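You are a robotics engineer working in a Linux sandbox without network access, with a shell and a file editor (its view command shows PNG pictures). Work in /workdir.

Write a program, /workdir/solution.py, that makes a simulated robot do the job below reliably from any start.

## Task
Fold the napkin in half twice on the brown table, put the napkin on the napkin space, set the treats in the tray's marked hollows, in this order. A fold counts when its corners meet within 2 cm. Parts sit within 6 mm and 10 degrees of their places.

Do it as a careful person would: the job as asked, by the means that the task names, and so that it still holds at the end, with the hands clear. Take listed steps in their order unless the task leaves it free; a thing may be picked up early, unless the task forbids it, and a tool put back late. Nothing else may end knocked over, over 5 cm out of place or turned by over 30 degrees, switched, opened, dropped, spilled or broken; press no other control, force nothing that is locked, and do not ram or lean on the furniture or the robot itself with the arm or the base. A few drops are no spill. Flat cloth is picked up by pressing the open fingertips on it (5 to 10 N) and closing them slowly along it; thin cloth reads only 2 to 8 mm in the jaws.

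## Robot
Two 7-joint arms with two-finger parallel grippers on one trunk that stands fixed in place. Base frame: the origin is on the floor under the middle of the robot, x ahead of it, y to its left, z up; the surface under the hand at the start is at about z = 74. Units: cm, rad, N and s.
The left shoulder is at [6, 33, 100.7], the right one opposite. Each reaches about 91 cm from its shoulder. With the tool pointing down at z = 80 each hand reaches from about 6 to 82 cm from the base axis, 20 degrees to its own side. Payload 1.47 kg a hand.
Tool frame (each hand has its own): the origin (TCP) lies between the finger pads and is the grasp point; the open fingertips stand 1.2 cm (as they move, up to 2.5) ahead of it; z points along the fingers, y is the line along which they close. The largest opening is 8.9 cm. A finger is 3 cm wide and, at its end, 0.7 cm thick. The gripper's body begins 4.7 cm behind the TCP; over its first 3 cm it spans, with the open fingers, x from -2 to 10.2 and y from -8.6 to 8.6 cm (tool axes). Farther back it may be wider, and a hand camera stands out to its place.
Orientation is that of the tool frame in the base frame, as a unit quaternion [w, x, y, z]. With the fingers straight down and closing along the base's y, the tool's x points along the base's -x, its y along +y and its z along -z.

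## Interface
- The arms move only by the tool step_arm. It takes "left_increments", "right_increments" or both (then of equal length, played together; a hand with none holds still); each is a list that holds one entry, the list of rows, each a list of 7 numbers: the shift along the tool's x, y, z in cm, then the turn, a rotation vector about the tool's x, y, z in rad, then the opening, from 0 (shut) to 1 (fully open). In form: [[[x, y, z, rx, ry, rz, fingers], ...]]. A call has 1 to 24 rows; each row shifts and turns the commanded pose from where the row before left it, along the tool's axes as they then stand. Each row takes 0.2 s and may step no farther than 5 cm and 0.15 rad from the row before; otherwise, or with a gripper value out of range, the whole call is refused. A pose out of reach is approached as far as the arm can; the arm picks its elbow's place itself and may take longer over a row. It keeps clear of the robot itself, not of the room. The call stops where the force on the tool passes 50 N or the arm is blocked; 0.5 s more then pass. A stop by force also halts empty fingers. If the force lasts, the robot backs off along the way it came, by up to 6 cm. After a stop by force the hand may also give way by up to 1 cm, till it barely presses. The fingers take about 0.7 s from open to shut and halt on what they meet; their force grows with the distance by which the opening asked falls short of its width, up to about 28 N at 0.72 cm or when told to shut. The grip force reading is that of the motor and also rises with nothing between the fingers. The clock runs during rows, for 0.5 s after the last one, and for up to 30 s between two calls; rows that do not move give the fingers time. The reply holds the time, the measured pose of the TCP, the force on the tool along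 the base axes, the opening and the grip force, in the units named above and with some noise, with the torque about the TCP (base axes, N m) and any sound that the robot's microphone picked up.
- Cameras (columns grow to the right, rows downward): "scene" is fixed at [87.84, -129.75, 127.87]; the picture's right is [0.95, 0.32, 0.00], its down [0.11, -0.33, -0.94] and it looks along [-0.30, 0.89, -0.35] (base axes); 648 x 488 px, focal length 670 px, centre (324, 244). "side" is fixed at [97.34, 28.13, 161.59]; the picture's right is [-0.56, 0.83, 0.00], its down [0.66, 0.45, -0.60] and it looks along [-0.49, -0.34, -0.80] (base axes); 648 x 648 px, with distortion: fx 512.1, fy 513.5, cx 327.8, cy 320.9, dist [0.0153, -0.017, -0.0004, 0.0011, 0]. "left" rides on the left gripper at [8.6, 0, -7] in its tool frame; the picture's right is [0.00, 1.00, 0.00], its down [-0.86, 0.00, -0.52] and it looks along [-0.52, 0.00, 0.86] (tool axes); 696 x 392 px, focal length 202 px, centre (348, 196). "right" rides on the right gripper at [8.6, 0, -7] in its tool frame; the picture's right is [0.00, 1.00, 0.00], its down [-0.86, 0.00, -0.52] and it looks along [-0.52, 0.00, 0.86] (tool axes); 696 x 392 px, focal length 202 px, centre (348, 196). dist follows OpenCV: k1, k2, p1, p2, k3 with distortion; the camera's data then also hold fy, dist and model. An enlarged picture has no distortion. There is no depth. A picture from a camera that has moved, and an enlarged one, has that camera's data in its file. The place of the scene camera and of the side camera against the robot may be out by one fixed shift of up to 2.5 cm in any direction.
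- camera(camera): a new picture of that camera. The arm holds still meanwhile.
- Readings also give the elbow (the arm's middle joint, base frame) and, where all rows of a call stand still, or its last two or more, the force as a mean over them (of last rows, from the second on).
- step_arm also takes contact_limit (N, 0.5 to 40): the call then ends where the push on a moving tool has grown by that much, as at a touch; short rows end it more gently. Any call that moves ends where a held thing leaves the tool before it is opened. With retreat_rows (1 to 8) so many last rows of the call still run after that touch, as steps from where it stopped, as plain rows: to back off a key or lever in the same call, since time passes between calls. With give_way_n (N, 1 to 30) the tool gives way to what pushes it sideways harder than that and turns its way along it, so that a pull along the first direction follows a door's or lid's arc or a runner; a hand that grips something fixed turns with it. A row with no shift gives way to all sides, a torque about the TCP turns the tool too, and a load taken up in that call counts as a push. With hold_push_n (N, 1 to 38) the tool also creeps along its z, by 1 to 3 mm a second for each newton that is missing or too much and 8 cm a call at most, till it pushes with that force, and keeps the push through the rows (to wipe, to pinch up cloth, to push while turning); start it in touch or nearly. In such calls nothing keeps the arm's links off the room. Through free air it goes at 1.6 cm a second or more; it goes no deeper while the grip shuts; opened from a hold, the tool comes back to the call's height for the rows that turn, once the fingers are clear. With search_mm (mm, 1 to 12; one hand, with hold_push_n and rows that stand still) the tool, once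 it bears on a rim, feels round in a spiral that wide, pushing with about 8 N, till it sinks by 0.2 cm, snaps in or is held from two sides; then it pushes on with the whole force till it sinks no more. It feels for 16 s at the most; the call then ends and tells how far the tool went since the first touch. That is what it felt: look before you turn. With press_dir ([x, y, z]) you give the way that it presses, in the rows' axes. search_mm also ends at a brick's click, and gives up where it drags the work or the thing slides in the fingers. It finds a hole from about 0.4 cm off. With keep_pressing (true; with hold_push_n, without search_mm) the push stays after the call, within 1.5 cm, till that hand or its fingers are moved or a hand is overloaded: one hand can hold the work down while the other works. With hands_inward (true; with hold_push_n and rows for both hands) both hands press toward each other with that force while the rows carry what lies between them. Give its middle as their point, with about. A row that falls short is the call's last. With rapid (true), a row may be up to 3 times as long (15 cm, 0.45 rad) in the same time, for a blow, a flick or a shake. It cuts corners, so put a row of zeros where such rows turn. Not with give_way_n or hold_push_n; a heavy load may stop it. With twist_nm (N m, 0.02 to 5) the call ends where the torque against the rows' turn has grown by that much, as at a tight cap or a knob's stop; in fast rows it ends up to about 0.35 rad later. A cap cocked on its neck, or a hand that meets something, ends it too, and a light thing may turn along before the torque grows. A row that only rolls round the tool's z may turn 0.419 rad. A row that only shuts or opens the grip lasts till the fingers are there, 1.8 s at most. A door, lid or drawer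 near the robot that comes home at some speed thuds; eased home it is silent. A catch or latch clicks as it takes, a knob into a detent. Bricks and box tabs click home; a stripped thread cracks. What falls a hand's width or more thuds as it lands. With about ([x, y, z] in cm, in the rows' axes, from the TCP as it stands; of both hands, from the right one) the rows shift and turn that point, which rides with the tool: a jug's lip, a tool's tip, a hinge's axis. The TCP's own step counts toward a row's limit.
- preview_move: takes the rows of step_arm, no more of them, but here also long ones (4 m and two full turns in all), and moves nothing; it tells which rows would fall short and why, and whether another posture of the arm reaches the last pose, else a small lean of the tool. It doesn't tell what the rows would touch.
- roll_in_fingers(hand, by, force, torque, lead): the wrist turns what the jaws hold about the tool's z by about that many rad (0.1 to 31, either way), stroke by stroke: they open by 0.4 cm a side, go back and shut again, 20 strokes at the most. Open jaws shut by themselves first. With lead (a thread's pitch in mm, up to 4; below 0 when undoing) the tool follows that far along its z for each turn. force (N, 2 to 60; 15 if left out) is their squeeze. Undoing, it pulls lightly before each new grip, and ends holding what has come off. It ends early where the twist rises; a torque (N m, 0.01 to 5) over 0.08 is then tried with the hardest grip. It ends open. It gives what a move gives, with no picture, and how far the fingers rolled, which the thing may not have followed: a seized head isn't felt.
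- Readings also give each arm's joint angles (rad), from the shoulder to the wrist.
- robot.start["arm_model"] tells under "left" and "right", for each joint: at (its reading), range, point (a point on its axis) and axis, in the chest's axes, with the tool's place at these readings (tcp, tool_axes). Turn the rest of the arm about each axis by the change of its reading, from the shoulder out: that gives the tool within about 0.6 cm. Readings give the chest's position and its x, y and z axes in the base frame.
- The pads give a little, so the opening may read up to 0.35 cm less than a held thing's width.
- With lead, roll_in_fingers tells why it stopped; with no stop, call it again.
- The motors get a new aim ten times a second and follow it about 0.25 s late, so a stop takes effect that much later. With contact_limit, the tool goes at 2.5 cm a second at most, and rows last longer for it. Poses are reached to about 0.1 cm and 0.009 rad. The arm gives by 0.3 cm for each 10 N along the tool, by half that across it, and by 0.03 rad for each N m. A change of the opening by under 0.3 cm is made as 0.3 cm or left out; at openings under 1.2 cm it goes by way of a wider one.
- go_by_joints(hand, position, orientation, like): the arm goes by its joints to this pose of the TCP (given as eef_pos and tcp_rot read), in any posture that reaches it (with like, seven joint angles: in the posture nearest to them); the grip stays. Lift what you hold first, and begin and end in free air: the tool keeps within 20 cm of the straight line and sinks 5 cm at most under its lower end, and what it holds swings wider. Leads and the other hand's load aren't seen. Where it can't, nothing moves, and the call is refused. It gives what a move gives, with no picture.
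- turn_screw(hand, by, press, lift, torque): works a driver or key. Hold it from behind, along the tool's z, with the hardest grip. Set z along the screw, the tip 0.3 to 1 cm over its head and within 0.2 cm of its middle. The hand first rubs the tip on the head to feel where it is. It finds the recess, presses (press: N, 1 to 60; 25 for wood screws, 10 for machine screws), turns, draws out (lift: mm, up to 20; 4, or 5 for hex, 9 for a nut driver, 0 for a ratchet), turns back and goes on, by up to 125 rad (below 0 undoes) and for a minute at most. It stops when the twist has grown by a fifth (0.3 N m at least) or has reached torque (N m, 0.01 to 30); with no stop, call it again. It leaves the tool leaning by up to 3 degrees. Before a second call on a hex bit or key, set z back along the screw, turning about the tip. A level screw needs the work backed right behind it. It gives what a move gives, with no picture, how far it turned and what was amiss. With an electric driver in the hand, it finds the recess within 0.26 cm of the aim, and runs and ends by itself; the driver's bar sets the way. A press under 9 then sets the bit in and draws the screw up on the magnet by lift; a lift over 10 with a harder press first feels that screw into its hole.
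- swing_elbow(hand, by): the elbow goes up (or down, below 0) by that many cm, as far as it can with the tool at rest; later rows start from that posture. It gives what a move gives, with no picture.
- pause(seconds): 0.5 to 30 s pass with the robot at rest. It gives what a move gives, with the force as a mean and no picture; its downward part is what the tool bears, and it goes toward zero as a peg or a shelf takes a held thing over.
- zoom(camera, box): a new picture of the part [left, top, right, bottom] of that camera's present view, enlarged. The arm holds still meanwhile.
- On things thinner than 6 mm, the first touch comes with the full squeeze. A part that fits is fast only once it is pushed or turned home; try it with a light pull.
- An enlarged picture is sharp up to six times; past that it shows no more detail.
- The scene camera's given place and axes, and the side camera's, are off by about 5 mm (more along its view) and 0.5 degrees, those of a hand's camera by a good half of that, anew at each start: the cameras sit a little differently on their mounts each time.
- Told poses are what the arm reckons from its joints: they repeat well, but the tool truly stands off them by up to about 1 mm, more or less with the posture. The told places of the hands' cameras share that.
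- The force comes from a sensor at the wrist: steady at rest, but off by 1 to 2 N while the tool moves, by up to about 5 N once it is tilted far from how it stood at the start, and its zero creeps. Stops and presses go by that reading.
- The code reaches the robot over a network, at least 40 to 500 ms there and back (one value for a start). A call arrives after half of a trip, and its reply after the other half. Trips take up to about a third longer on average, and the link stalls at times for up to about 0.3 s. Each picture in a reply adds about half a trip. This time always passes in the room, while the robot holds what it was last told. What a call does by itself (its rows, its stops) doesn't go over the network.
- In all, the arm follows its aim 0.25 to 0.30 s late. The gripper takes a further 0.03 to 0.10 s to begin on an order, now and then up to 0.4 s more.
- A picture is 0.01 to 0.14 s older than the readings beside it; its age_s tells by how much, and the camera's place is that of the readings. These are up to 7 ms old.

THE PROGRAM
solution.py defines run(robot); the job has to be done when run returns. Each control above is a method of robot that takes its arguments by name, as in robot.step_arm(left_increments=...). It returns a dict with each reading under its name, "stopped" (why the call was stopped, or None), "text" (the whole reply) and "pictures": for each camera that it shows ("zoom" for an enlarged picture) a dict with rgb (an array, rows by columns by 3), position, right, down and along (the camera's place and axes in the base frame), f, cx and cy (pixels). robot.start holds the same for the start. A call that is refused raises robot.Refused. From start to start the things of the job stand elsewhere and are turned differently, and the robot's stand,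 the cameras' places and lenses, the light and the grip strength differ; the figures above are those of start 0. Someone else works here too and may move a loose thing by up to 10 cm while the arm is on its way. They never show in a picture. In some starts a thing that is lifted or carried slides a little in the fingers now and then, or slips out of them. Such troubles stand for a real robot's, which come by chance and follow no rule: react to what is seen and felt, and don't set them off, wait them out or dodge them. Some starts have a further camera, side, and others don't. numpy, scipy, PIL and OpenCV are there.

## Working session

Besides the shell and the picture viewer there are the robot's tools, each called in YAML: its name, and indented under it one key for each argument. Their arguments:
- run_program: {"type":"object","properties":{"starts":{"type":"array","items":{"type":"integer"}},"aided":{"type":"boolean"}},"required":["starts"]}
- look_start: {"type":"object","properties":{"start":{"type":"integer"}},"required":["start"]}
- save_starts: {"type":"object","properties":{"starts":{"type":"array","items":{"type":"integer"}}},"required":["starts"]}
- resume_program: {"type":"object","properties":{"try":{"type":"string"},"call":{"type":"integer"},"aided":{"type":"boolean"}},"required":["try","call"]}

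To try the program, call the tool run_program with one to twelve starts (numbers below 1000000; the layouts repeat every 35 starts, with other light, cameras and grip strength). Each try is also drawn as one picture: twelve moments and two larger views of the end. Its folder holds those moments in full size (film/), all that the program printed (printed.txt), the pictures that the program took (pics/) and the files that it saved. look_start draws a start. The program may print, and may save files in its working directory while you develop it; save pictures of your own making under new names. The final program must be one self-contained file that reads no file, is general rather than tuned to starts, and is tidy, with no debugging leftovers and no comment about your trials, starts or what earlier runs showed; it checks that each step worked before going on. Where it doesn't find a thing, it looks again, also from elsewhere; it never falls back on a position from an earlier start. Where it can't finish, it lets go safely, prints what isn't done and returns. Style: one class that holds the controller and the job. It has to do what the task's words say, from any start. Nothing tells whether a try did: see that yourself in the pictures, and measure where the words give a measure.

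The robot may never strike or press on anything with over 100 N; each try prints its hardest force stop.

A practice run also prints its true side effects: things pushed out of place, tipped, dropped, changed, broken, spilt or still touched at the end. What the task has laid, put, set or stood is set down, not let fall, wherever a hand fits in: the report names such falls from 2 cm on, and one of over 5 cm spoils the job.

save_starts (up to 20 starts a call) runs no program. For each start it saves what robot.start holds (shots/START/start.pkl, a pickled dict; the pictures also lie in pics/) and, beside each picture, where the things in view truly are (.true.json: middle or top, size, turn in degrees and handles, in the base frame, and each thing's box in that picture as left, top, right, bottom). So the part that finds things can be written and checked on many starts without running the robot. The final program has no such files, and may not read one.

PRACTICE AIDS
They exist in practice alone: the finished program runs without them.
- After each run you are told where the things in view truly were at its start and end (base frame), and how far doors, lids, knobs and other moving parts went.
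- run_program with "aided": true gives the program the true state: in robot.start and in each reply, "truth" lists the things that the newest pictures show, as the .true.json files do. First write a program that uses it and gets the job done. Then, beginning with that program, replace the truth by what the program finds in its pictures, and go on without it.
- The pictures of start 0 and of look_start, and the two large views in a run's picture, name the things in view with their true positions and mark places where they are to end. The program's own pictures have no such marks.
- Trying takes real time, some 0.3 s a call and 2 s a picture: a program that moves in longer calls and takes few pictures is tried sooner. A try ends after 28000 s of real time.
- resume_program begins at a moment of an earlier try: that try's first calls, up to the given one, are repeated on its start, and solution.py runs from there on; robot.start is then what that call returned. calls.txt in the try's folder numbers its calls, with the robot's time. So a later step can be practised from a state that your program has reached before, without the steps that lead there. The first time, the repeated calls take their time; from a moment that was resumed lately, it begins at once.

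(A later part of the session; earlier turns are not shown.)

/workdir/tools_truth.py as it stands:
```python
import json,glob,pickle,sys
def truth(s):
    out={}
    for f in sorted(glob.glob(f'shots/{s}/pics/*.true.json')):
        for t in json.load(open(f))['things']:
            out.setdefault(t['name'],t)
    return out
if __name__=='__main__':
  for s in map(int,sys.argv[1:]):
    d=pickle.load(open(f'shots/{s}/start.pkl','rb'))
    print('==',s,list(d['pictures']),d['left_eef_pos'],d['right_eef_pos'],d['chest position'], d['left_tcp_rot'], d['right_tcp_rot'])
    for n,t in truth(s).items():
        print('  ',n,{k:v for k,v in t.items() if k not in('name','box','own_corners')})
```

```bash
cd /workdir && cat src/h_treats.py exp/devbase.py exp/lay.py exp/treats.py exp/cloth.py build.py cl.py
```

```text
    # ---------------------------------------------------------------- treats

    def hunt(self, name, spot):
        """Enter where a wide view of a spot shows the treat, on the table or astray on the tray."""
        view = self.look('right', at(spot, TABLE), 30, 48)
        self.find_tray(view, self.tray[0], 12)
        if name in self.note_treats(view, spot):
            return True
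        astray = self.find_treat(view, name, spot, 30, TRAY_TOP, self.on_tray)
        if astray:
            self.treats[name] = astray
        return bool(astray)

    def locate(self, name):
        """Look at a treat from straight above, hunting for it if it is not where it was last seen."""
        last = [None, self.treats[name][0]] if name in self.treats else []
        for spot in last + [(70, -30), (66, 0), (62, -55), self.tray[0], (48, 25)]:
            if spot is not None and not self.hunt(name, spot):
                continue
            for _ in range(3):
                near = self.treats[name][0]
                floor = self.floor_under(name, near)
                view = self.look('right', at(near, floor + TREATS[name].level), 14, 28)
                found = self.find_treat(view, name, near, 13, floor)
                if not found:
                    break
                self.treats[name] = found
                if apart(found[0], near) < 2.5 and floor == self.floor_under(name, found[0]):
                    return found
        raise Failed('I cannot find it')

    def floor_under(self, name, point):
        if not self.on_tray(point):
            return TABLE
        in_space = (point - self.tray[0]) @ heading(self.tray[1]) < 1.3
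        return TRAY_FLOOR + 0.5 if in_space or apart(point, self.hollow(name, 0)) < 1.3 else TRAY_TOP

    @staticmethod
    def holding_pose(name, centre, floor, side, lean, roll=0.):
        """Pose of the hand round a treat that stands on a floor, with the camera on the given side."""
        treat = TREATS[name]
        axes = turn(heading(side), roll) @ leaning(side + 180, lean) @ pointing_down(side)
        lowest = np.abs(axes[2]) @ [1.3, treat.width / 2 + 0.5, tip_ahead(treat.width)]
        contact = at(centre, floor + min(treat.level, treat.grip + 1.5))
        return contact + axes[:, 2] * (floor + treat.grip + lowest - contact[2]) / axes[2, 2], axes

    def best_hold(self, name, centre, floor, axis, leans, rolls=(0,)):
        """The (merit, side, lean, roll) that is within reach and keeps the hand farthest from the other treats."""
        out, obstacles = self.outward('right', centre), self.obstacles(name)
        swings = [wrap(axis + k - out) for k in (0, 180)] if name == 'carrot' else range(-120, 121, 10)
        options = []
        for swing, lean, roll in itertools.product(swings, leans, rolls):
            position, axes = self.holding_pose(name, centre, floor, out + swing, lean, roll)
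            strain = max(self.strain('right', position + z * UP, axes) for z in (0, 8)) + max(abs(swing) - 155, 0)
            room = clearance(position, axes, TREATS[name].width + 2, obstacles)
            merit = min(room, 2.5) - 3 * strain - abs(swing) / 200 - abs(lean - 14) / 30 - abs(roll) / 20
            options.append((merit, out + swing, lean, roll))
        return max(options)

    def plan_pick(self, name):
        centre, angle = self.treats[name]
        rolls = (0, -8, 8, -16, 16, -24, 24) if name == 'carrot' else (0,)
        return self.best_hold(name, centre, self.floor_under(name, centre), angle, (2, 8, 14, 20, 26, 32), rolls)

    def holds(self, name):
        treat = TREATS[name]
        return treat.squeeze + 0.12 < self.width('right') < treat.width + 0.6 and self.now['right_finger_force'] > 1.5

    def pick(self, name):
        """Take a treat; gives the hand's lean, or None if it has to be tried afresh."""
        treat = TREATS[name]
        centre, angle = self.locate(name)
        floor = self.floor_under(name, centre)
        _, side, lean, roll = self.plan_pick(name)
        position, axes = self.holding_pose(name, centre, floor, side, lean, roll)
        wide = treat.width + 2.2
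        if not self.travel('right', position + (treat.height - treat.grip + 3) * UP, axes, wide):
            return None
        view = self.shoot('right', centre, 8)
        fits = [self.snap(view, treat.outline, feature, centre, angle) for feature in treat.features]
        self.note('again', name, [(share, again - centre) for share, again, _ in fits])
        if not any(share > 0.5 and apart(again, centre) < 0.7 for share, again, _ in fits):
            return None
        self.move('right', position, step=0.5, contact_limit=8)
        if self.is_at('right', position, axes):
            self.set_opening('right', treat.squeeze + np.array([1.6, 1.2, 0.8, 0.4, 0, 0]))
            if self.holds(name):
                return lean
        self.let_go(wide)
        return None

    def set_opening(self, hand, openings):
        position, axes = self.pose(hand)
        self.follow([{hand: (position, axes, opening)} for opening in openings])

    def let_go(self, opening):
        position, axes = self.pose('right')
        self.set_opening('right', [*np.linspace(self.width('right'), opening, 5)[1:], opening])
        self.follow([{'right': (position + z * UP, axes, None)} for z in (1, 3, 11)], step=3)

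    def lowest_route(self, name, start, end):
        """Path for a held treat that bends round the others, and the level to keep its underside at."""
        others, share = self.obstacles(name), np.linspace(0, 1, 13)[:, None]
        lowest = TRAY_TOP + 1.5 if len(self.treats) == len(TREATS) else TABLE + 6
        routes = []
        for bend in 0, -4, 4, -8, 8, -12, 12:
            path = start + share * (end - start) + bend * np.sin(np.pi * share) * heading(bearing(end - start) + 90)
            gaps = np.linalg.norm(others[:, None, :2] - path[None, 2:-2, :2], axis=2).min(1)
            level = max(lowest, others[gaps < (8.5 if name == 'carrot' else 6.5), 2].max(initial=0) + 1.2,
                        others[gaps < 12, 2].max(initial=0) - 4)
            far = max(apart(point, self.shoulder('right')) - apart(start, self.shoulder('right')) for point in path)
            if bend == 0 or (far < 2 and path[:, 0].min() > end[0] - 2):
                routes.append((level + 0.1 * abs(bend), level, path))
        return min(routes, key=lambda route: route[0])[1:]

    def carry(self, name, target, floor):
        """Carry the held treat low, to above the pose in which it would stand on the floor."""
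        start, axes = self.pose('right')
        level, path = self.lowest_route(name, start, target[0])
        height = level + target[0][2] - floor
        swings = [wrap(bearing(a[:, 0]) - self.outward('right', p)) for p, a in ((start, axes), target)]
        lean = np.degrees(np.arcsin(target[1][2, 0]))
        route = [(start + 0.7 * UP, axes), (at(start, height), axes)] if start[2] < height - 0.7 else []
        for share, point in zip(np.linspace(0, 1, 13)[2::2], path[2::2]):
            side = self.outward('right', point) + np.interp(share, (0, 1), swings)
            route.append((at(point, height), leaning(side + 180, lean) @ pointing_down(side)))
        self.follow([{'right': (*pose, None)} for pose in route], step=2.5)

    def seat(self, name, lean):
        """Carry the held treat to its hollow and set it down there; False if it is lost on the way."""
        origin = self.pose('right')
        floor = TRAY_TOP if name == 'carrot' else TRAY_FLOOR
        for _ in range(5):
            hollow = self.hollow(name, 0)
            side = self.best_hold(name, hollow, floor, self.tray[1] + 90, (lean,))[1]
            self.carry(name, self.holding_pose(name, hollow, floor, side, lean), floor)
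            for rise in 0, 7, 14:
                if rise:
                    self.move('right', self.pose('right')[0] + 7 * UP)
                if not self.holds(name):
                    self.treats[name] = at(self.pose('right')[0], TABLE + TREATS[name].level), 0.
                    return False
                if self.find_tray(self.shoot('right', at(hollow, TRAY_TOP), 18 + rise), self.tray[0], 12):
                    break
            if apart(hollow, self.hollow(name, 0)) < 1:
                break
        if name == 'carrot':
            side += wrap(self.tray[1] + 90 - side, 180)
        position, axes = self.holding_pose(name, self.hollow(name, 0), floor, side, lean)
        self.follow([{'right': (at(position, z), axes, None)} for z in (self.pose('right')[0][2], position[2] + 2.4)], step=2)
        self.move('right', position - 0.3 * UP, axes, step=0.15, contact_limit=4)
        high = self.pose('right')[0][2] - position[2]
        self.note('down', name, high, self.width('right'))
        if high > 1.6 and not self.now['stopped'] and self.holds(name):
            self.put_down(name, origin)
            return False
        if 0.75 < high < 1.6 and name in ('pie', 'milk') and self.holds(name):
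            still = [[[0, 0, 0, 0, 0, 0, self.opening['right'] / FULL_OPENING]] * 3]
            self.call('step_arm', right_increments=still, hold_push_n=5, search_mm=5, press_dir=(-axes[2]).tolist())
            self.note('search', self.pose('right')[0] - position)
        self.treats[name] = self.hollow(name, TRAY_FLOOR + TREATS[name].level), self.tray[1] + 90
        self.let_go(TREATS[name].width + 1.8)
        return True

    def put_down(self, name, origin):
        """Take the held treat back to where it was picked up."""
        self.carry(name, origin, self.floor_under(name, origin[0]))
        self.move('right', origin[0] - 0.3 * UP, origin[1], step=0.3, contact_limit=4)
        self.let_go(TREATS[name].width + 1.8)

    def sits(self, view, name):
        """Whether a picture of the tray shows the treat in its hollow."""
        hollow = self.hollow(name, TRAY_FLOOR + TREATS[name].level)
        found = self.find_treat(view, name, hollow, 3, TRAY_FLOOR)
        self.note('sits', name, found and (found[0] - hollow, wrap(found[1] - self.tray[1] - 90, 180)))
        return bool(found) and apart(found[0], hollow) < (0.38 if name == 'carrot' else 0.48)

    def inspect(self, names):
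        """Look which of these treats sit in their hollows; a doubtful one gets a second look from right above."""
        view = self.view_tray(10, 36)
        self.seated |= set(names)
        for name in [name for name in names if not self.sits(view, name)]:
            view = self.look('right', self.hollow(name, TRAY_FLOOR + TREATS[name].level), 20, 34, 30)
            self.find_tray(view, self.tray[0], 12)
            if not self.sits(view, name):
                self.seated.remove(name)

    def refresh(self, names):
        """Look again where these treats stand, from further places while some are not seen."""
        known = [self.treats[name][0] for name in names if name in self.treats]
        unseen = {name for name in names if name not in self.treats or not self.on_tray(self.treats[name][0])}
        for spot in [np.mean(known, axis=0) if known else (68, -22), (70, -38), (68, -6)]:
            if unseen:
                unseen -= self.note_treats(self.look('right', at(spot, TABLE), 30, 46), spot)

    def set_treats(self):
        tries = dict.fromkeys(TREATS, 0)
        while waiting := [name for name in TREATS if name not in self.seated and tries[name] < 7]:
            self.refresh(waiting)
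            name = max(waiting, key=lambda n: min(self.plan_pick(n)[0], 0.8) - tries[n] / 2 if n in self.treats else 0)
            tries[name] += 1
            try:
                lean = self.pick(name)
                self.note('picked', name, lean, self.width('right'), self.now['right_finger_force'])
                if lean is not None and self.seat(name, lean):
                    self.inspect([name, *self.seated])
            except Failed as trouble:
                print(f'The {name}: {trouble}.')
                tries[name] += 2

    def note(self, *a):
        pass


import pickle,time,traceback,os,re
np.set_printoptions(precision=2,suppress=True,linewidth=200,legacy='1.25')
def fmt(x):
    if isinstance(x,(float,np.floating)): return '%.2f'%x
    if isinstance(x,(tuple,list)): return '('+' '.join(map(fmt,x))+')'
    return str(x).replace('\n',' | ')
TN=dict(milk='small milk bottle',pie='mince pie',orange='small orange',apple='small apple',carrot='carrot',tray='wooden treat tray',napkin='napkin')
class Dev(TreatTrayJob):
    def __init__(s,robot):
        super().__init__(robot); s.T={}; s.t0=time.time(); s.sheet=[]; s.start_no=int(re.search(r'start(\d+)',os.getcwd()).group(1)); s.eat(robot.start); s.n=0
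    def eat(s,r):
        for t in r.get('truth') or []:
            k={v:k for k,v in TN.items()}.get(t['name'])
            if k: s.T[k]=t
    def note(s,*a):
        with open('log.txt','a') as f: print('%d|%.0f'%(s.n,s.now['time_s']),*map(fmt,a),file=f)
    def call(s,c,**k):
        s.n+=1
        try: r=super().call(c,**k)
        except s.robot.Refused as e: s.note('REFUSED',c,str(e)[:200]); raise
        s.eat(r)
        if r.get('stopped') and 'contact_limit' not in k: s.note('STOPPED',c,r['stopped'],r['text'][:200])
        if c=='zoom' and k['camera'] in HANDS:
            with open('cams.txt','a') as f: print(s.n,k['camera'],*s.mount[k['camera']],file=f)
        return r
    def follow(s,w,*a,**k):
        ok=super().follow(w,*a,**k)
        if not ok and not s.now['stopped']: s.note('SHORT',{h:(s.pose(h)[0]-w[-1][h][0]).round(1) for h in w[-1]},s.now['text'][:200])
        return ok
    def snapshot(s,tag,c,rad=24,cam='scene'):
        P=s.robot.start['pictures'][cam]; H,W=P['rgb'].shape[:2]
        v=np.array(c,float)-P['position']; z=v@P['along']; u=P['cx']+P['f']*(v@P['right'])/z; w=P['cy']+P['f']*(v@P['down'])/z
        a=P['f']*rad/z; b=a*.75
        r=s.call('zoom',camera=cam,box=[int(np.clip(u-a,0,W-20)),int(np.clip(w-b,0,H-20)),int(np.clip(u+a,20,W)),int(np.clip(w+b,20,H))])
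        im=cv2.resize(r['pictures']['zoom']['rgb'][...,::-1],(400,300),interpolation=cv2.INTER_AREA)
        cv2.putText(im,tag,(4,16),0,.55,(255,255,0),2); s.sheet.append(im)
        ims=s.sheet+[im*0]*(-len(s.sheet)%4)
        cv2.imwrite('sheet.png',np.vstack([np.hstack(ims[i:i+4]) for i in range(0,len(ims),4)]))
    def report_treats(s):
        out=[]
        if 'tray' not in s.T: return ''
        for n in TREATS:
            t=s.T[n]; h=placed(TREATS[n].hollow,np.array(s.T['tray']['centre']),s.tray[1])
            out.append('%s %.2f z%.1f t%s'%(n[:3],apart(t['centre'],h),t['centre'][2],t['tilt']))
        return ' '.join(out)
def guarded(f):
    def run(robot):
        j=Dev(robot)
        try: f(j)
        except Exception as e:
            j.note(traceback.format_exc()); print('EXC',repr(e)[:100])
    return run
class Dev(Dev):
    def cloth(s,tag,rad=16,c=None):
        m,a,size=s.napkin; s.snapshot(tag,m if c is None else c,rad)
        t=s.T.get('napkin')
        if not t: return
        c=np.array(t['own_corners']); B=np.c_[heading(a),heading(a+90),UP]; k=(c-m)@B
        if size==STRIP: s.gap=max(np.linalg.norm(c[0]-c[3]),np.linalg.norm(c[1]-c[2]))
        else: s.gap=max(np.linalg.norm(p-q) for p in c for q in c)
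        s.note('CLOTH',tag,'gap',s.gap,'along',k[:,0].round(1),'across',k[:,1].round(1),'z',c[:,2],'top',t['top_z'],'open',t['lies_open'],'ctr',((np.array(t['centre'])-m)@B).round(1),'at',m,a)
        s.gaps=getattr(s,'gaps',[])+['%s %.1f'%(tag,s.gap)]
    def see_napkin(s):
        before=s.napkin
        try: return super().see_napkin()
        finally:
            s.note('expected-off',(s.napkin[0]-before[0])@np.c_[heading(before[1]),heading(before[1]+90)],s.napkin[1]-before[1])
            s.cloth({OPEN:'open',STRIP:'strip',SQUARE:'square' if s.napkin[0][2]<74.5 else 'tray'}[s.napkin[2]],20 if s.napkin[2]!=SQUARE else 13)
    def lead(s,hold,steps):
        super().lead(hold,steps); s.note('led',[s.width(h) for h in hold.splay],'real %.0f'%(time.time()-s.t0))
        if len(steps)==10:
            s.snapshot('hang',steps[-1][0]-7*UP,18); t=s.T.get('napkin'); a=steps[-1][1]
            if t: s.note('HANG',((np.array(t['own_corners'])-steps[-1][0])@np.c_[heading(a),heading(a+90),UP]).T.round(1).tolist())
    def pinch(s,poses,opening):
        super().pinch(poses,opening); s.ws=getattr(s,'ws',[])+[s.width(h) for h in poses]
class Dev(Dev):
    def probe(s,tag,step):
        s.snapshot(tag,at(step[0],(step[0][2]+74)/2)-4*heading(step[1]),14); t=s.T['napkin']; a=step[1]
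        k=(np.array(t['own_corners'])-at(s.ref,74))@np.c_[heading(a),heading(a+90),UP]
        s.note('P',tag,'tip',((step[0]-at(s.ref,74))@np.c_[heading(a),UP]).round(1),'lean %d'%step[2],'along',k[:,0].round(1),'z',k[:,2].round(1))
    def lay(s,hold,steps):
        if hold.half>10: return super().lay(hold,steps)
        s.ref=steps[10][0]; L=lambda x:TreatTrayJob.lead(s,hold,x)
        up=[(p,d,0) for p,d,l in steps[:10]]; L(up); s.probe('h0',up[-1])
        if hold.tilt: L(steps[9:10]); s.probe('ht',steps[9])
        for a,b in (10,12),(12,14),(14,16),(16,19),(19,21):
            L(steps[a:b]); s.probe('s%d'%(b-11),steps[b-1])
        s.follow([on_crease(hold,*x) for x in leaving(*steps[-1])])
V={4:(0,3),13:(25,0),15:(25,3),16:(40,0),0:(0,3),3:(25,0),14:(25,3),17:(40,0),19:(25,0),9:(0,3),7:(40,0),6:(25,3)}
@guarded
def run(j):
    global SECOND_FOLD,CARRYING
    tilt,more=V[j.start_no%35]; j.note('VAR',tilt,more)
    SECOND_FOLD=SECOND_FOLD._replace(hold=SECOND_FOLD.hold._replace(tilt=tilt,drag=2+more/2,tail=2+more/2))
    CARRYING=CARRYING._replace(tilt=tilt,drag=1+more/2,tail=.3+more/2)
    try:
        j.survey(); j.fold(FIRST_FOLD); j.fold(SECOND_FOLD); j.move_napkin()
        t=j.T['napkin']; j.note('landed',(np.array(t['centre'])-placed(NAPKIN_SPACE,*j.tray))@np.c_[heading(j.napkin[1]),heading(j.napkin[1]+90)],wrap(j.napkin[1]-j.tray[1],90))
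    finally: print(tilt,more,getattr(j,'ws',0),*getattr(j,'gaps',[]),'real %.0f'%(time.time()-j.t0))

class Dev(Dev):
    def carry(s,name,*a):
        def rel():
            s.call('zoom',camera='right',box=[198,150,498,320]); p,R=s.pose('right'); return (np.array(s.T[name]['centre'])-p)@R,s.T[name]['tilt'],s.width('right')
        r0=rel(); ok=super().carry(name,*a); r1=rel()
        if np.abs(r0[0]-r1[0]).max()>.17 or r0[1]!=r1[1]: s.note('SLID',name,r0,r1)
        return ok
@guarded
def run(j):
    j.survey(); j.note('survey',j.tray,list(j.treats))
    j.set_treats(); print(j.report_treats(),'real %.0f'%(time.time()-j.t0))
@guarded
def run(j):
    try:
        j.survey(); j.note('survey',j.tray,j.napkin,list(j.treats),'real %.0f'%(time.time()-j.t0))
        j.fold(FIRST_FOLD); j.fold(SECOND_FOLD); j.move_napkin()
        t=j.T['napkin']; j.note('landed',(np.array(t['centre'])-placed(NAPKIN_SPACE,*j.tray))@np.c_[heading(j.napkin[1]),heading(j.napkin[1]+90)],wrap(j.napkin[1]-j.tray[1],90))
    finally: print(getattr(j,'ws',0),*getattr(j,'gaps',[]),'real %.0f'%(time.time()-j.t0))
import sys,glob
core=''.join(open(f).read() for f in sorted(glob.glob('/workdir/src/*.py')))
open('/workdir/core.py','w').write(core)
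tail=open('/workdir/exp/devbase.py').read()+open(sys.argv[1]).read() if len(sys.argv)>1 else ''
open('/workdir/solution.py','w').write(core+tail)
import sys,glob,re
# cl.py PRE [pattern]: compact cloth log
pat=sys.argv[2] if len(sys.argv)>2 else 'CLOTH|pinch|scoop|plan|STOP|SHORT|REFUSED|landed|Error|Failed'
for r in sorted(glob.glob(f'runs/{sys.argv[1]}_start*'),key=lambda x:int(x.split('start')[1])):
    s=int(r.split('start')[1]); print('==',s,s%35); last=''
    for l in open(r+'/log.txt'):
        if re.search(pat,l):
            l=re.sub(r'\s+',' ',re.sub(r'^\d+\|\d+ ','',l)); l=re.sub(r' z \[.*?\]','',l).split(' at [')[0].split('time_s')[0].replace('CLOTH ','').replace('array','')
            if l[:14]!=last[:14] or 'pinch' in l: print('  ',l[:190])
            last=l
```

```bash
cd /workdir && ls runs | grep ^030 ; python cl.py 030 ' P |CLOTH|landed' | cut -c1-220 | head -150
```

```text
030_start35
030_start38
030_start39
030_start41
030_start42
030_start44
030_start48
030_start49
030_start50
030_start51
030_start52
030_start54
== 35 0
   strip gap 0.55 along [-16.2 15.7 15.7 -16.1] across [7.7 7.4 8. 7.6] top 75.10 open 0.51 ctr [-0.2 0.4 0.2]
   P h0 tip [-1.5 13.5] lean 0 along [-2. -1.4 0.4 -2.9] 
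   P s1 tip [ 2.6 10. ] lean 0 along [-0.2 0.5 1.5 -2. ] 
   P s3 tip [7.3 7.6] lean 0 along [-0.6 0.3 1.4 -0.4] 
   P s5 tip [11.2 5.2] lean 0 along [1.9 2.6 3.1 2.1] 
   P s8 tip [15. 1.5] lean 0 along [4.2 4.6 5.2 4.2] 
   P s10 tip [18.6 1. ] lean 0 along [7.7 8.1 8.6 7.7] 
   square gap 2.01 along [-8. -7.6 -7. -7.9] across [8.3 8.4 9.6 7.9] top 76.40 open 0.23 ctr [-0.8 0.8 0.6]
   P h0 tip [-1.5 16.6] lean 0 along [-3. -2.9 -1.1 -3.4] 
   P s1 tip [ 2.8 12.8] lean 0 along [-1.7 -1.8 1.2 -3.5] 
   P s3 tip [7.9 9.8] lean 3 along [-1.4 -0.9 0.1 -1. ] 
   P s5 tip [12.2 6.8] lean 13 along [1. 1.4 1.9 1.6] 
   P s8 tip [16.3 2.3] lean 25 along [3.3 3.4 3.7 4. ] 
   P s10 tip [18.1 2. ] lean 25 along [5.2 5.3 5.5 5.8] 
   tray gap 1.40 along [-8.2 -8.3 -7.9 -7.7] across [8.5 8. 9.1 7.9] top 78.70 open 0.22 ctr [-1.2 0.7 0.4]
   landed [-0.38 -0.02] 4.00 
== 38 3
   strip gap 0.41 along [-16.2 15.5 15.8 -16. ] across [8. 7.7 8. 7.8] top 75.20 open 0.50 ctr [-0.2 0.5 0.2]
   P h0 tip [-1.5 13.5] lean 0 along [-2. -1.2 1.4 -2.9] 
   P ht tip [-1.5 13.5] lean 25 along [-2.4 -1.3 -0.9 -3.4] 
   P s1 tip [ 2.3 10. ] lean 25 along [-0.3 -0.2 1.2 -1.7] 
   P s3 tip [6.5 7.6] lean 21 along [-1. -0.3 0.9 -0.9] 
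   P s5 tip [10.1 5.2] lean 11 along [0.9 0.8 1.5 1. ] 
   P s8 tip [13.6 1.5] lean 0 along [2.7 2.5 3.3 2.7] 
   P s10 tip [15.6 1. ] lean 0 along [4.7 4.6 5.3 4.7] 
   square gap 1.32 along [-8.3 -8.3 -7.6 -7.8] across [8.1 8.1 9.2 8. ] top 75.50 open 0.24 ctr [-1. 0.8 0.4]
   P h0 tip [-1.5 16.6] lean 0 along [-2. -0.5 0.4 -3. ] 
   P ht tip [-1.5 16.6] lean 25 along [-2.9 -1.4 0.2 -3.2] 
   P s1 tip [ 2.5 12.8] lean 25 along [-1.5 -0.3 2. -3.3] 
   P s3 tip [7.1 9.8] lean 25 along [-1.7 -0.9 0.8 -3.1] 
   P s5 tip [11.1 6.8] lean 25 along [-0.6 0.2 1.7 0. ] 
   P s8 tip [14.8 2.3] lean 25 along [1.8 2.3 3.1 2.5] 
   P s10 tip [15.1 2. ] lean 25 along [2.1 2.7 3.6 2.8] 
   tray gap 2.03 along [-8.4 -8.1 -6.9 -7.7] across [8. 7.5 9.1 8. ] top 76.70 open 0.23 ctr [-0.9 0.6 0.3]
   landed [-0.03 -0.04] 4.00 
== 39 4
   strip gap 0.55 along [-16.3 15.3 15.8 -16. ] across [8. 8.2 8.2 7.8] top 75.30 open 0.50 ctr [-0.2 0.7 0.2]
   P h0 tip [-1.5 13.5] lean 0 along [-2.3 1. 1. -2.8] 
   P s1 tip [ 2.6 10. ] lean 0 along [-0.5 1.1 2.2 -0.8] 
   P s3 tip [7.3 7.6] lean 0 along [ 0.1 1. 2. -0. ] 
   P s5 tip [11.2 5.2] lean 0 along [2.2 2.6 3.2 2.2] 
   P s8 tip [15. 1.5] lean 0 along [4.7 5.3 5.8 4.5] 
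   P s10 tip [18.6 1. ] lean 0 along [7.9 8.7 9. 7.8] 
   square gap 1.66 along [-7.9 -7. -6.7 -7.8] across [8.7 8.3 9.3 8. ] top 76.90 open 0.22 ctr [-0.7 1.1 0.6]
   P h0 tip [-1.5 16.6] lean 0 along [-3.5 -3.3 -0.3 -4.2] 
   P s1 tip [ 2.8 12.8] lean 0 along [-1.1 0.9 2.7 -0.8] 
   P s3 tip [7.9 9.8] lean 3 along [0.5 1.8 2.4 1. ] 
   P s5 tip [12.2 6.8] lean 13 along [2.7 3.7 4.1 3.1] 
   P s8 tip [16.3 2.3] lean 25 along [4.8 5.7 5.7 5.2] 
   P s10 tip [18.1 2. ] lean 25 along [6.7 7.7 7.5 7.1] 
   tray gap 1.40 along [-8.2 -7.2 -7.3 -7.8] across [8.6 8.1 9. 7.7] top 77.50 open 0.22 ctr [-0.9 0.9 0.2]
   landed [0.95 0.18] 2.00 
== 41 6
   strip gap 0.42 along [-16.3 15.6 15.8 -15.9] across [7.7 7.7 7.8 7.6] top 75.60 open 0.50 ctr [-0.3 0.4 0.2]
   P h0 tip [-1.5 13.5] lean 0 along [ 0.8 0.8 1.1 -1.5] 
   P ht tip [-1.5 13.5] lean 25 along [-2.9 -1.5 -0.9 -4.1] 
   P s1 tip [ 2.6 10. ] lean 25 along [-1.1 -0.1 0.3 -2.2] 
   P s3 tip [7.3 7.6] lean 21 along [-0.9 -0.6 0.5 -0.9] 
   P s5 tip [11.2 5.2] lean 11 along [1.4 1.7 2.3 1.3] 
   P s8 tip [15. 1.5] lean 0 along [4.1 4.5 4.7 4. ] 
   P s10 tip [18.6 1. ] lean 0 along [7.7 8. 8.2 7.5] 
   square gap 0.71 along [-8.2 -8. -7.8 -8.1] across [8.2 8.3 8.3 7.7] top 76.30 open 0.22 ctr [-1. 0.9 0.6]
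   P h0 tip [-1.5 16.6] lean 0 along [-2.7 -2.5 -2.5 -3.7] 
   P ht tip [-1.5 16.6] lean 25 along [-3.5 -3.2 -3.3 -4.4] 
   P s1 tip [ 2.8 12.8] lean 25 along [-0.1 0.2 0.1 -0.1] 
   P s3 tip [7.9 9.8] lean 25 along [0. 0.4 0.2 0.8] 
   P s5 tip [12.2 6.8] lean 25 along [2.7 3. 2.9 3.2] 
   P s8 tip [16.3 2.3] lean 25 along [4.8 5.1 4.9 5.5] 
   P s10 tip [18.1 2. ] lean 25 along [6.3 6.5 6.3 7. ] 
   tray gap 0.71 along [-8.5 -8.3 -8.5 -7.8] across [7.2 6.9 7.1 7.2] top 77.80 open 0.20 ctr [-1. 0.7 0.4]
   landed [0.49 0.21] -2.00 
== 42 7
   strip gap 0.92 along [-15.8 15.4 15.9 -16.1] across [8.2 6.8 7.6 7.8] top 75.60 open 0.50 ctr [-0.2 0.3 0.3]
   P h0 tip [-1.5 13.5] lean 0 along [-1.3 -0.4 1.9 -3.5] 
   P ht tip [-1.5 13.5] lean 40 along [-2.4 -2.1 -1. -4.4] 
   P s1 tip [ 2.3 10. ] lean 40 along [-0.3 0. -0.2 -0.9] 
   P s3 tip [6.5 7.6] lean 35 along [-0.4 -0.1 -0.3 0.1] 
   P s5 tip [10.1 5.2] lean 18 along [1.1 1.2 1.1 1.5] 
   P s8 tip [13.6 1.5] lean 0 along [2.9 3.4 3.3 3.2] 
   P s10 tip [15.6 1. ] lean 0 along [4.8 5.6 5.2 5.1] 
   square gap 1.45 along [-8.4 -8. -8.3 -8.1] across [8.4 7.4 8.8 7.7] top 77.40 open 0.22 ctr [-1.3 0.7 0.5]
   P h0 tip [-1.5 16.6] lean 0 along [-0.9 -0.8 0.6 -4.4] 
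   P ht tip [-1.5 16.6] lean 40 along [-1.5 -0.7 0.1 -6. ] 
   P s1 tip [ 2.5 12.8] lean 40 along [-0.3 -0.9 1.2 -2.5] 
   P s3 tip [7.1 9.8] lean 38 along [-0.4 -1.1 1. -2.7] 
   P s5 tip [11.1 6.8] lean 31 along [0.5 1.3 0.7 0.6] 
   P s8 tip [14.8 2.3] lean 25 along [2.7 3.2 2.3 2.9] 
   P s10 tip [15.1 2. ] lean 25 along [3.1 3.6 2.6 3.3] 
   tray gap 1.57 along [-8.3 -8. -9. -7.8] across [8.7 7.2 8.4 7.8] top 77.90 open 0.21 ctr [-1.4 0.7 0.2]
   landed [ 0.26 -0.11] 2.00 
== 44 9
   strip gap 0.65 along [-16.4 15.5 16.1 -15.8] across [7.5 8. 7.8 7.9] top 75.60 open 0.50 ctr [-0.1 0.5 0.2]
   P h0 tip [-1.5 13.5] lean 0 along [-1.9 0.6 1.6 -3.6] 
   P s1 tip [ 2.6 10. ] lean 0 along [ 0.3 0.9 2.8 -1.4] 
   P s3 tip [7.3 7.6] lean 0 along [0. 1.2 2.8 0.3] 
   P s5 tip [11.2 5.2] lean 0 along [1.9 3.5 2.5 2.3] 
   P s8 tip [15.1 1.5] lean 0 along [4. 5.5 4.4 4.3] 
   P s10 tip [18.6 1. ] lean 0 along [7.6 9.2 8.1 8. ] 
   square gap 1.77 along [-8.2 -6.7 -7.8 -7.8] across [7.7 8.6 8.4 8. ] top 75.80 open 0.23 ctr [-0.6 0.7 0.3]
   P h0 tip [-1.5 16.6] lean 0 along [-1.1 -0. 0.8 -2.5] 
   P s1 tip [ 2.8 12.8] lean 0 along [ 1.1 1.3 3. -1.6] 
   P s3 tip [7.9 9.8] lean 3 along [1. 2.5 1.6 0.8] 
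   P s5 tip [12.2 6.8] lean 13 along [2.7 4. 3.1 2.6] 
   P s8 tip [16.3 2.3] lean 25 along [5.2 6.2 4.8 5.2] 
   P s10 tip [18.1 2. ] lean 25 along [7.1 7.9 6.4 7. ] 
   tray gap 1.49 along [-8.1 -7.3 -8.7 -8. ] across [8. 8.3 7.7 7.9] top 76.30 open 0.22 ctr [-1. 0.7 0.1]
   landed [0.44 0.53] -4.00 
== 48 13
   strip gap 0.77 along [-16.3 15.5 15.9 -15.5] across [7.6 7.9 7.8 7.6] top 75.20 open 0.50 ctr [-0.1 0.4 0.2]
   P h0 tip [-1.5 13.5] lean 0 along [-0.7 -0.8 3.2 -2. ] 
   P ht tip [-1.5 13.5] lean 25 along [-1.5 -1.5 1.9 -2.8] 
   P s1 tip [ 2.3 10. ] lean 25 along [-0.6 -0.6 1.5 -1.3] 
   P s3 tip [6.5 7.6] lean 21 along [-0.6 -0.3 2.8 0.1] 
   P s5 tip [10.1 5.2] lean 11 along [2. 2.6 2.5 2.7] 
   P s8 tip [13.6 1.5] lean 0 along [2.7 3.3 2.9 3.4] 
   P s10 tip [15.6 1. ] lean 0 along [4.7 5.3 4.9 5.2] 
   square gap 0.81 along [-8.3 -7.7 -8.2 -7.6] across [8. 8. 8.1 7.7] top 76.00 open 0.22 ctr [-0.8 0.6 0.4]
   P h0 tip [-1.5 16.6] lean 0 along [-2.7 -2.2 -0.6 -2.8] 
   P ht tip [-1.5 16.6] lean 25 along [-5. -4.1 -3.4 -4.9] 
   P s1 tip [ 2.5 12.8] lean 25 along [-3.6 -3.1 -2.1 -3. ] 
   P s3 tip [7.1 9.8] lean 25 along [-2.1 -0.8 -0.9 -0.9] 
   P s5 tip [11.1 6.8] lean 25 along [0.4 1.4 1. 1.6] 
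   P s8 tip [14.8 2.3] lean 25 along [2.5 3.3 2.5 3.6] 
   P s10 tip [15.1 2. ] lean 25 along [3. 3.8 3. 4. ] 
   tray gap 1.36 along [-8.9 -8.1 -8.8 -7.6] across [7.9 7.8 7.6 8. ] top 76.60 open 0.21 ctr [-1. 0.8 0.2]
   landed [0.4 0.14] -2.00 
== 49 14
   strip gap 0.37 along [-16.2 15.5 15.8 -16. ] across [7.8 7.8 8. 7.8] top 75.30 open 0.50 ctr [-0.2 0.5 0.2]
   P h0 tip [-1.5 13.5] lean 0 along [-0.9 0.6 0.9 -1.6] 
   P ht tip [-1.5 13.5] lean 25 along [-2.1 -0.4 -0.1 -3.6] 
   P s1 tip [ 2.6 10. ] lean 25 along [-0.5 -0.5 1.7 -1.4] 
   P s3 tip [7.3 7.6] lean 21 along [-0.7 -0. 2.1 -0.2] 
   P s5 tip [11.2 5.2] lean 11 along [1.8 2.6 2.6 2.4] 
   P s8 tip [15.1 1.5] lean 0 along [4.1 5.1 5.1 4.4] 
   P s10 tip [18.6 1. ] lean 0 along [7.6 8.6 8.5 7.7] 
   square gap 1.17 along [-8.2 -7.2 -7.4 -8. ] across [8. 8.3 8.9 7.9] top 76.30 open 0.22 ctr [-0.8 0.7 0.4]
   P h0 tip [-1.5 16.6] lean 0 along [-1.1 -0.3 1.5 -2.7] 
   P ht tip [-1.5 16.6] lean 25 along [-2.1 -1.2 1.5 -3.1] 
   P s1 tip [ 2.8 12.8] lean 25 along [ 0.3 0.5 3. -1.6] 
   P s3 tip [7.9 9.8] lean 25 along [-0.5 0.3 3. -0.5] 
   P s5 tip [12.2 6.8] lean 25 along [3. 3.4 3.1 3.2] 
   P s8 tip [16.3 2.3] lean 25 along [5.2 5.4 5. 5.3] 
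   P s10 tip [18.1 2. ] lean 25 along [7.1 7.2 6.8 7. ] 
   tray gap 0.70 along [-8. -7.9 -8.3 -8. ] across [8.1 7.5 7.7 7.7] top 77.20 open 0.21 ctr [-1.1 0.5 0.2]
   landed [0.55 0.34] -2.00 
== 50 15
   strip gap 0.55 along [-16.3 15.6 16. -15.7] across [7.8 7.6 7.7 7.9] top 75.10 open 0.50 ctr [-0.2 0.4 0.2]
   P h0 tip [-1.5 13.5] lean 0 along [-2. -2. -0.4 -3.8] 
   P ht tip [-1.5 13.5] lean 25 along [-2.9 -2.3 -0.8 -4. ] 
```

```bash
cd /workdir && python cl.py 030 'CLOTH|landed|VAR' | cut -c1-200 | tail -28; grep -v ' P ' runs/030_start54/log.txt | cut -c1-260 | tail -60
```

```text
   landed [0.4 0.14] -2.00 
== 49 14
   VAR 25 3 
   strip gap 0.37 along [-16.2 15.5 15.8 -16. ] across [7.8 7.8 8. 7.8] top 75.30 open 0.50 ctr [-0.2 0.5 0.2]
   square gap 1.17 along [-8.2 -7.2 -7.4 -8. ] across [8. 8.3 8.9 7.9] top 76.30 open 0.22 ctr [-0.8 0.7 0.4]
   tray gap 0.70 along [-8. -7.9 -8.3 -8. ] across [8.1 7.5 7.7 7.7] top 77.20 open 0.21 ctr [-1.1 0.5 0.2]
   landed [0.55 0.34] -2.00 
== 50 15
   VAR 25 3 
   strip gap 0.55 along [-16.3 15.6 16. -15.7] across [7.8 7.6 7.7 7.9] top 75.10 open 0.50 ctr [-0.2 0.4 0.2]
   square gap 1.08 along [-8.7 -8. -7.9 -7.6] across [7.8 7.8 8.3 7.9] top 76.00 open 0.22 ctr [-1. 0.6 0.4]
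   tray gap 1.62 along [-9.1 -8.2 -8.4 -7.6] across [7.4 7.2 7.4 7.9] top 76.70 open 0.22 ctr [-1.2 0.3 0.2]
   landed [-0.19 0.05] -2.00 
== 51 16
   VAR 40 0 
   strip gap 0.64 along [-16.5 15.3 15.9 -16. ] across [7.7 7.7 7.6 8. ] top 75.30 open 0.50 ctr [-0.4 0.4 0.2]
   square gap 0.91 along [-8.8 -8.2 -8.5 -7.9] across [8.2 8.1 8.6 8. ] top 76.20 open 0.22 ctr [-1.4 0.7 0.6]
   tray gap 1.40 along [-9.3 -8.9 -9.2 -7.9] across [7.9 7.5 7.9 7.9] top 78.40 open 0.21 ctr [-1.5 0.7 0.3]
   landed [0.24 0.15] 0.00 
== 52 17
   VAR 40 0 
   strip gap 0.64 along [-16.1 15.5 16.1 -16. ] across [7.6 8. 7.9 7.7] top 75.70 open 0.48 ctr [-0.2 0.5 0.2]
   square gap 0.81 along [-8.3 -7.7 -8.1 -7.8] across [7.5 8.1 8.3 7.9] top 76.50 open 0.22 ctr [-0.8 0.6 0.5]
   tray gap 1.35 along [-8.4 -7.3 -8.2 -7.8] across [7.6 8.5 8. 8.1] top 77.10 open 0.21 ctr [-0.9 0.7 0.2]
   landed [ 0.03 -0.03] 2.00 
== 54 19
   VAR 25 0 
   strip gap 0.64 along [-16.3 15.6 16. -15.7] across [7.8 8.2 8.1 8. ] top 75.50 open 0.50 ctr [-0. 0.6 0.2]
0|0 VAR 25 0
4|9 napkin (32.00 32.00) 0.90 [50.83 19.16 74.  ] 173
24|42 tray 1.00 None
26|48 plan 0.26 [ 49.56  13.21 110.6   35.31  -0.02] 224
31|59 napkin (32.00 32.00) 0.64 [51.31 25.34 74.  ] 173
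31|59 mark left ([52.07 31.6  74.  ] [-0.32 -0.26  0.  ])
32|59 napkin (32.00 32.00) 0.61 [49.86 13.17 74.  ] 173
32|59 mark right ([49.03  6.95 74.  ] [-0.23  0.5   0.  ])
34|70 pinch ((left 0.15) (right 0.15))
36|78 led (0.15 0.15) real 132
37|78 HANG ((1.60 0.10 -0.20 -0.50) (-16.00 15.50 16.10 -15.70) (-13.80 -14.10 -13.60 -13.80))
38|84 led (0.15 0.15) real 162
45|95 napkin (32.00 16.00) 0.82 [51.54  8.18 74.  ] 200.60
45|95 stray 0.00
45|95 expected-off [-0.09  0.1 ] 0.00
46|95 CLOTH strip gap 0.64 along [-16.3  15.6  16.  -15.7] across [7.8 8.2 8.1 8. ] z [74.  74.  74.1 74. ] top 75.50 open 0.50 ctr [-0.   0.6  0.2] at [51.54  8.18 74.  ] 200.60
46|95 plan 0.00 [ 42.  12. 200.   0.   0.] 104
51|107 napkin (32.00 16.00) 0.73 [51.47  7.77 74.  ] 200.60
51|107 mark left None
57|117 napkin (32.00 16.00) 0.81 [51.5   8.23 74.  ] 200.60
57|117 stray 0.00
57|117 expected-off [ 0.02 -0.06] 0.00
58|117 CLOTH strip gap 0.64 along [-16.3  15.6  16.  -15.7] across [7.9 8.3 8.1 8.1] z [74.  74.  74.1 74. ] top 75.50 open 0.50 ctr [-0.1  0.7  0.2] at [51.5   8.23 74.  ] 200.60
58|117 plan 0.00 [ 42.  12. 200.   0.   0.] 104
63|130 napkin (32.00 16.00) 0.74 [51.48  7.72 74.  ] 200.60
63|130 mark left None
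69|140 napkin (32.00 16.00) 0.79 [51.52  8.21 74.  ] 200.60
69|140 stray 0.00
69|140 expected-off [-0.01  0.03] 0.00
70|140 CLOTH strip gap 0.64 along [-16.3  15.6  16.  -15.7] across [7.8 8.2 8.1 8. ] z [74.  74.  74.1 74. ] top 75.50 open 0.50 ctr [-0.   0.7  0.2] at [51.52  8.21 74.  ] 200.60
70|140 plan 0.00 [ 42.  12. 200.   0.   0.] 104
75|153 napkin (32.00 16.00) 0.73 [51.47  7.78 74.  ] 200.60
75|153 mark left None
81|163 napkin (32.00 16.00) 0.80 [51.48  8.22 74.  ] 200.60
81|163 stray 0.00
81|163 expected-off [ 0.03 -0.03] 0.00
82|163 CLOTH strip gap 0.64 along [-16.3  15.6  16.  -15.7] across [7.9 8.3 8.1 8.1] z [74.  74.  74.1 74. ] top 75.50 open 0.50 ctr [-0.1  0.7  0.2] at [51.48  8.22 74.  ] 200.60
82|163 plan 0.00 [ 42.  12. 200.   0.   0.] 104
87|176 napkin (32.00 16.00) 0.73 [51.48  7.74 74.  ] 200.60
87|176 mark left None
93|186 napkin (32.00 16.00) 0.79 [51.5   8.21 74.  ] 200.60
93|186 stray 0.00
93|186 expected-off [-0.01  0.02] 0.00
94|186 CLOTH strip gap 0.64 along [-16.3  15.6  16.  -15.7] across [7.8 8.2 8.1 8. ] z [74.  74.  74.1 74. ] top 75.50 open 0.50 ctr [-0.1  0.7  0.2] at [51.5   8.21 74.  ] 200.60
94|186 Traceback (most recent call last): |   File "solution.py", line 1089, in run |     try: f(j) |          ~^^^ |   File "solution.py", line 1137, in run |     j.survey(); j.fold(FIRST_FOLD); j.fold(SECOND_FOLD); j.move_napkin() |                          
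```

```bash
cd /workdir && ls runs/030_start54/pics | head -80 | tr '\n' ' '; cat runs/030_start54/cams.txt | head -30
```

```text
000_left.json 000_left.png 000_right.json 000_right.png 000_scene.json 000_scene.png 000_side.json 000_side.png 005_zoom.json 005_zoom.png 008_zoom.json 008_zoom.png 010_zoom.json 010_zoom.png 013_zoom.json 013_zoom.png 015_zoom.json 015_zoom.png 020_zoom.json 020_zoom.png 023_zoom.json 023_zoom.png 025_zoom.json 025_zoom.png 028_zoom.json 028_zoom.png 030_zoom.json 030_zoom.png 033_zoom.json 033_zoom.png 039_zoom.json 039_zoom.png 040_zoom.json 040_zoom.png 048_zoom.json 048_zoom.png 058_zoom.json 058_zoom.png 059_zoom.json 059_zoom.png 067_zoom.json 067_zoom.png 074_zoom.json 074_zoom.png 075_zoom.json 075_zoom.png 082_zoom.json 082_zoom.png 089_zoom.json 089_zoom.png 090_zoom.json 090_zoom.png 097_zoom.json 097_zoom.png 104_zoom.json 104_zoom.png 105_zoom.json 105_zoom.png 111_zoom.json 111_zoom.png 118_zoom.json 118_zoom.png 119_zoom.json 119_zoom.png 4 left 0.0 0.0 0.0 0.0 0.0 0.0
6 left 0.0 0.0 0.0 0.0 0.0 0.0
8 left 0.0 0.0 0.0 0.0 0.0 0.0
10 left 0.0 0.0 0.0 0.0 0.0 0.0
12 left 0.0 0.0 0.0 0.0 0.0 0.0
16 right 0.0 0.0 0.0 0.0 0.0 0.0
18 right 0.0 0.0 0.0 0.0 0.0 0.0
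20 right 0.0 0.0 0.0 0.0 0.0 0.0
22 right 0.0 0.0 0.0 0.0 0.0 0.0
24 right 0.14155340504559288 -0.08576949481766778 -0.15519909201971127 -0.0005376387552007982 0.007357821573022512 -0.00941170063706414
26 right 0.14155340504559288 -0.08576949481766778 -0.15519909201971127 -0.0005376387552007982 0.007357821573022512 -0.00941170063706414
31 left 0.03387028219726667 0.10518179331709339 0.7688534831008079 -0.0007803499274471355 -0.0017192510533968184 -0.0002817294986955544
32 right 0.14155340504559288 -0.08576949481766778 -0.15519909201971127 -0.0005376387552007982 0.007357821573022512 -0.00941170063706414
45 right 0.14155340504559288 -0.08576949481766778 -0.15519909201971127 -0.0005376387552007982 0.007357821573022512 -0.00941170063706414
51 left 0.03387028219726667 0.10518179331709339 0.7688534831008079 -0.0007803499274471355 -0.0017192510533968184 -0.0002817294986955544
57 right 0.14155340504559288 -0.08576949481766778 -0.15519909201971127 -0.0005376387552007982 0.007357821573022512 -0.00941170063706414
63 left 0.03387028219726667 0.10518179331709339 0.7688534831008079 -0.0007803499274471355 -0.0017192510533968184 -0.0002817294986955544
69 right 0.14155340504559288 -0.08576949481766778 -0.15519909201971127 -0.0005376387552007982 0.007357821573022512 -0.00941170063706414
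75 left 0.03387028219726667 0.10518179331709339 0.7688534831008079 -0.0007803499274471355 -0.0017192510533968184 -0.0002817294986955544
81 right 0.14155340504559288 -0.08576949481766778 -0.15519909201971127 -0.0005376387552007982 0.007357821573022512 -0.00941170063706414
87 left 0.03387028219726667 0.10518179331709339 0.7688534831008079 -0.0007803499274471355 -0.0017192510533968184 -0.0002817294986955544
93 right 0.14155340504559288 -0.08576949481766778 -0.15519909201971127 -0.0005376387552007982 0.007357821573022512 -0.00941170063706414
```

View /workdir/runs/030_start54/pics/058_zoom.png

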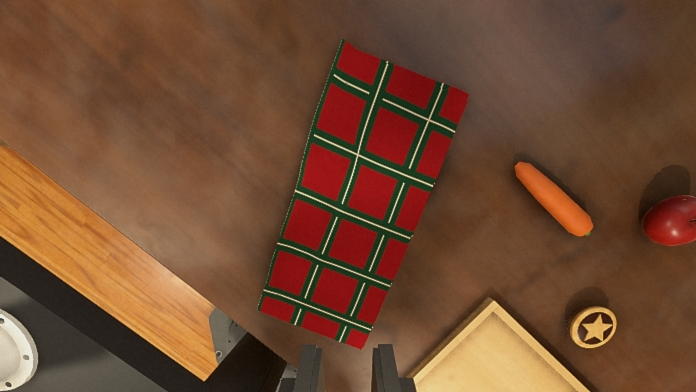

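```bash
cd /workdir && cat data.py tv.py | head -80; sed -n 50,62p runs/030_start54/calls.txt | cut -c1-200
```

```text
import pickle,cv2,numpy as np,importlib,sys
sys.path.insert(0,'/workdir')
import core
def load(run):
    out,T,start=pickle.load(open(run+'/data.pkl','rb'))
    for p in out.values(): p['rgb']=cv2.imdecode(p['rgb'],1)
    class R: pass
    R.start=start
    return core.TreatTrayJob(R),out,T
def sheet(ims,per,name='v/m.png',scale=1):
    ims=list(ims); H=max(i.shape[0] for i in ims); W=max(i.shape[1] for i in ims)
    ims=[np.pad(i if i.ndim==3 else np.dstack([i]*3),((0,H-i.shape[0]),(0,W-i.shape[1]),(0,0))) for i in ims]; ims+=[ims[0]*0]*(-len(ims)%per)
    M=np.vstack([np.hstack(ims[i:i+per]) for i in range(0,len(ims),per)])
    cv2.imwrite(name,cv2.resize(M.clip(0,255).astype('uint8'),None,fx=scale,fy=scale,interpolation=cv2.INTER_AREA)[...,::-1])
import glob,json,re
from tools_truth import truth
def load2(run):
    s=int(run.split('start')[1]); calls={}
    for l in open(run+'/calls.txt'):
        m=re.match(r'\s*(\d+)',l)
        if m: calls[int(m[1])]=l
    pics=[]
    for f in sorted(glob.glob(run+'/pics/*_zoom.json')):
        d=json.load(open(f)); p={k:(np.array(v) if isinstance(v,list) else v) for k,v in d.items()}
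        p['rgb']=cv2.imread(f[:-4]+'png')[...,::-1].copy(); p['n']=int(f.split('/')[-1][:3]); pics.append(p)
    class R: pass
    R.start=pickle.load(open('shots/0/start.pkl','rb'))
    return core.TreatTrayJob(R),pics,truth(s%35) if s%35<20 else None
def each():
    for s,(r,m) in sorted(pickle.load(open('mounts.pkl','rb')).items()):
        j,P,T=load2(r); j.mount=m
        for p,h in zip(P,'left right left left left right right right right right right right right right'.split()): p['hand']=h
        yield s,j,P,T
def pics(run):
    """zoom pictures of a Dev run by call number"""
    j,P,T=load2(run); out={}
    cams=[l.split() for l in open(run+'/cams.txt')]
    P=[p for p in P if p['rgb'].shape[:2]==(392,696)]
    for p,c in zip(P,cams):
        p['hand']=c[1]; j.mount[c[1]]=np.array(c[2:],float); out[int(c[0])]=p
    return j,out
def label(im,t):
    im=np.ascontiguousarray(np.nan_to_num(im).clip(0,255).astype('uint8')); cv2.putText(im,str(t),(4,22),0,.8,(0,255,255),2); return im
import data,core,sys,numpy as np,re,glob
from core import *
# top views of napkin looks: tv.py PRE kind [starts]
pre,kind=sys.argv[1:3]; ims=[]
for r in sorted(glob.glob(f'runs/{pre}_start*'),key=lambda x:int(x.split('start')[1])):
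    s=r.split('start')[1]
    if len(sys.argv)>3 and s not in sys.argv[3].split(','): continue
    j,P=data.pics(r); seen=set()
    for l in open(r+'/log.txt'):
        m=re.match(r'(\d+)\|\d+ CLOTH (\w+) gap (\S+).* at \[(.*)\] (\S+)',l)
        if m and m[2] in kind.split(',') and (m[2] not in seen or 'all' in kind):
            seen.add(m[2]); n=max(k for k in P if k<int(m[1])); c=np.array(m[4].split(),float)
            v,_=j.top_view(P[n],c,float(m[5]),(19,12) if m[2]=='strip' else (12,12),13)
            ims.append(data.label(v[::-1,::-1],f'{s} {m[2]} {m[3]}'))
data.sheet(ims,min(len(ims),6))
50 107.4 s step_arm
51 107.7 s zoom
52 109.0 s step_arm
53 112.1 s go_by_joints
54 113.3 s step_arm
55 114.4 s step_arm
56 117.2 s go_by_joints
57 117.4 s zoom
58 119.5 s zoom
59 124.7 s go_by_joints
60 126.0 s step_arm
61 128.7 s go_by_joints
62 130.1 s step_arm
```

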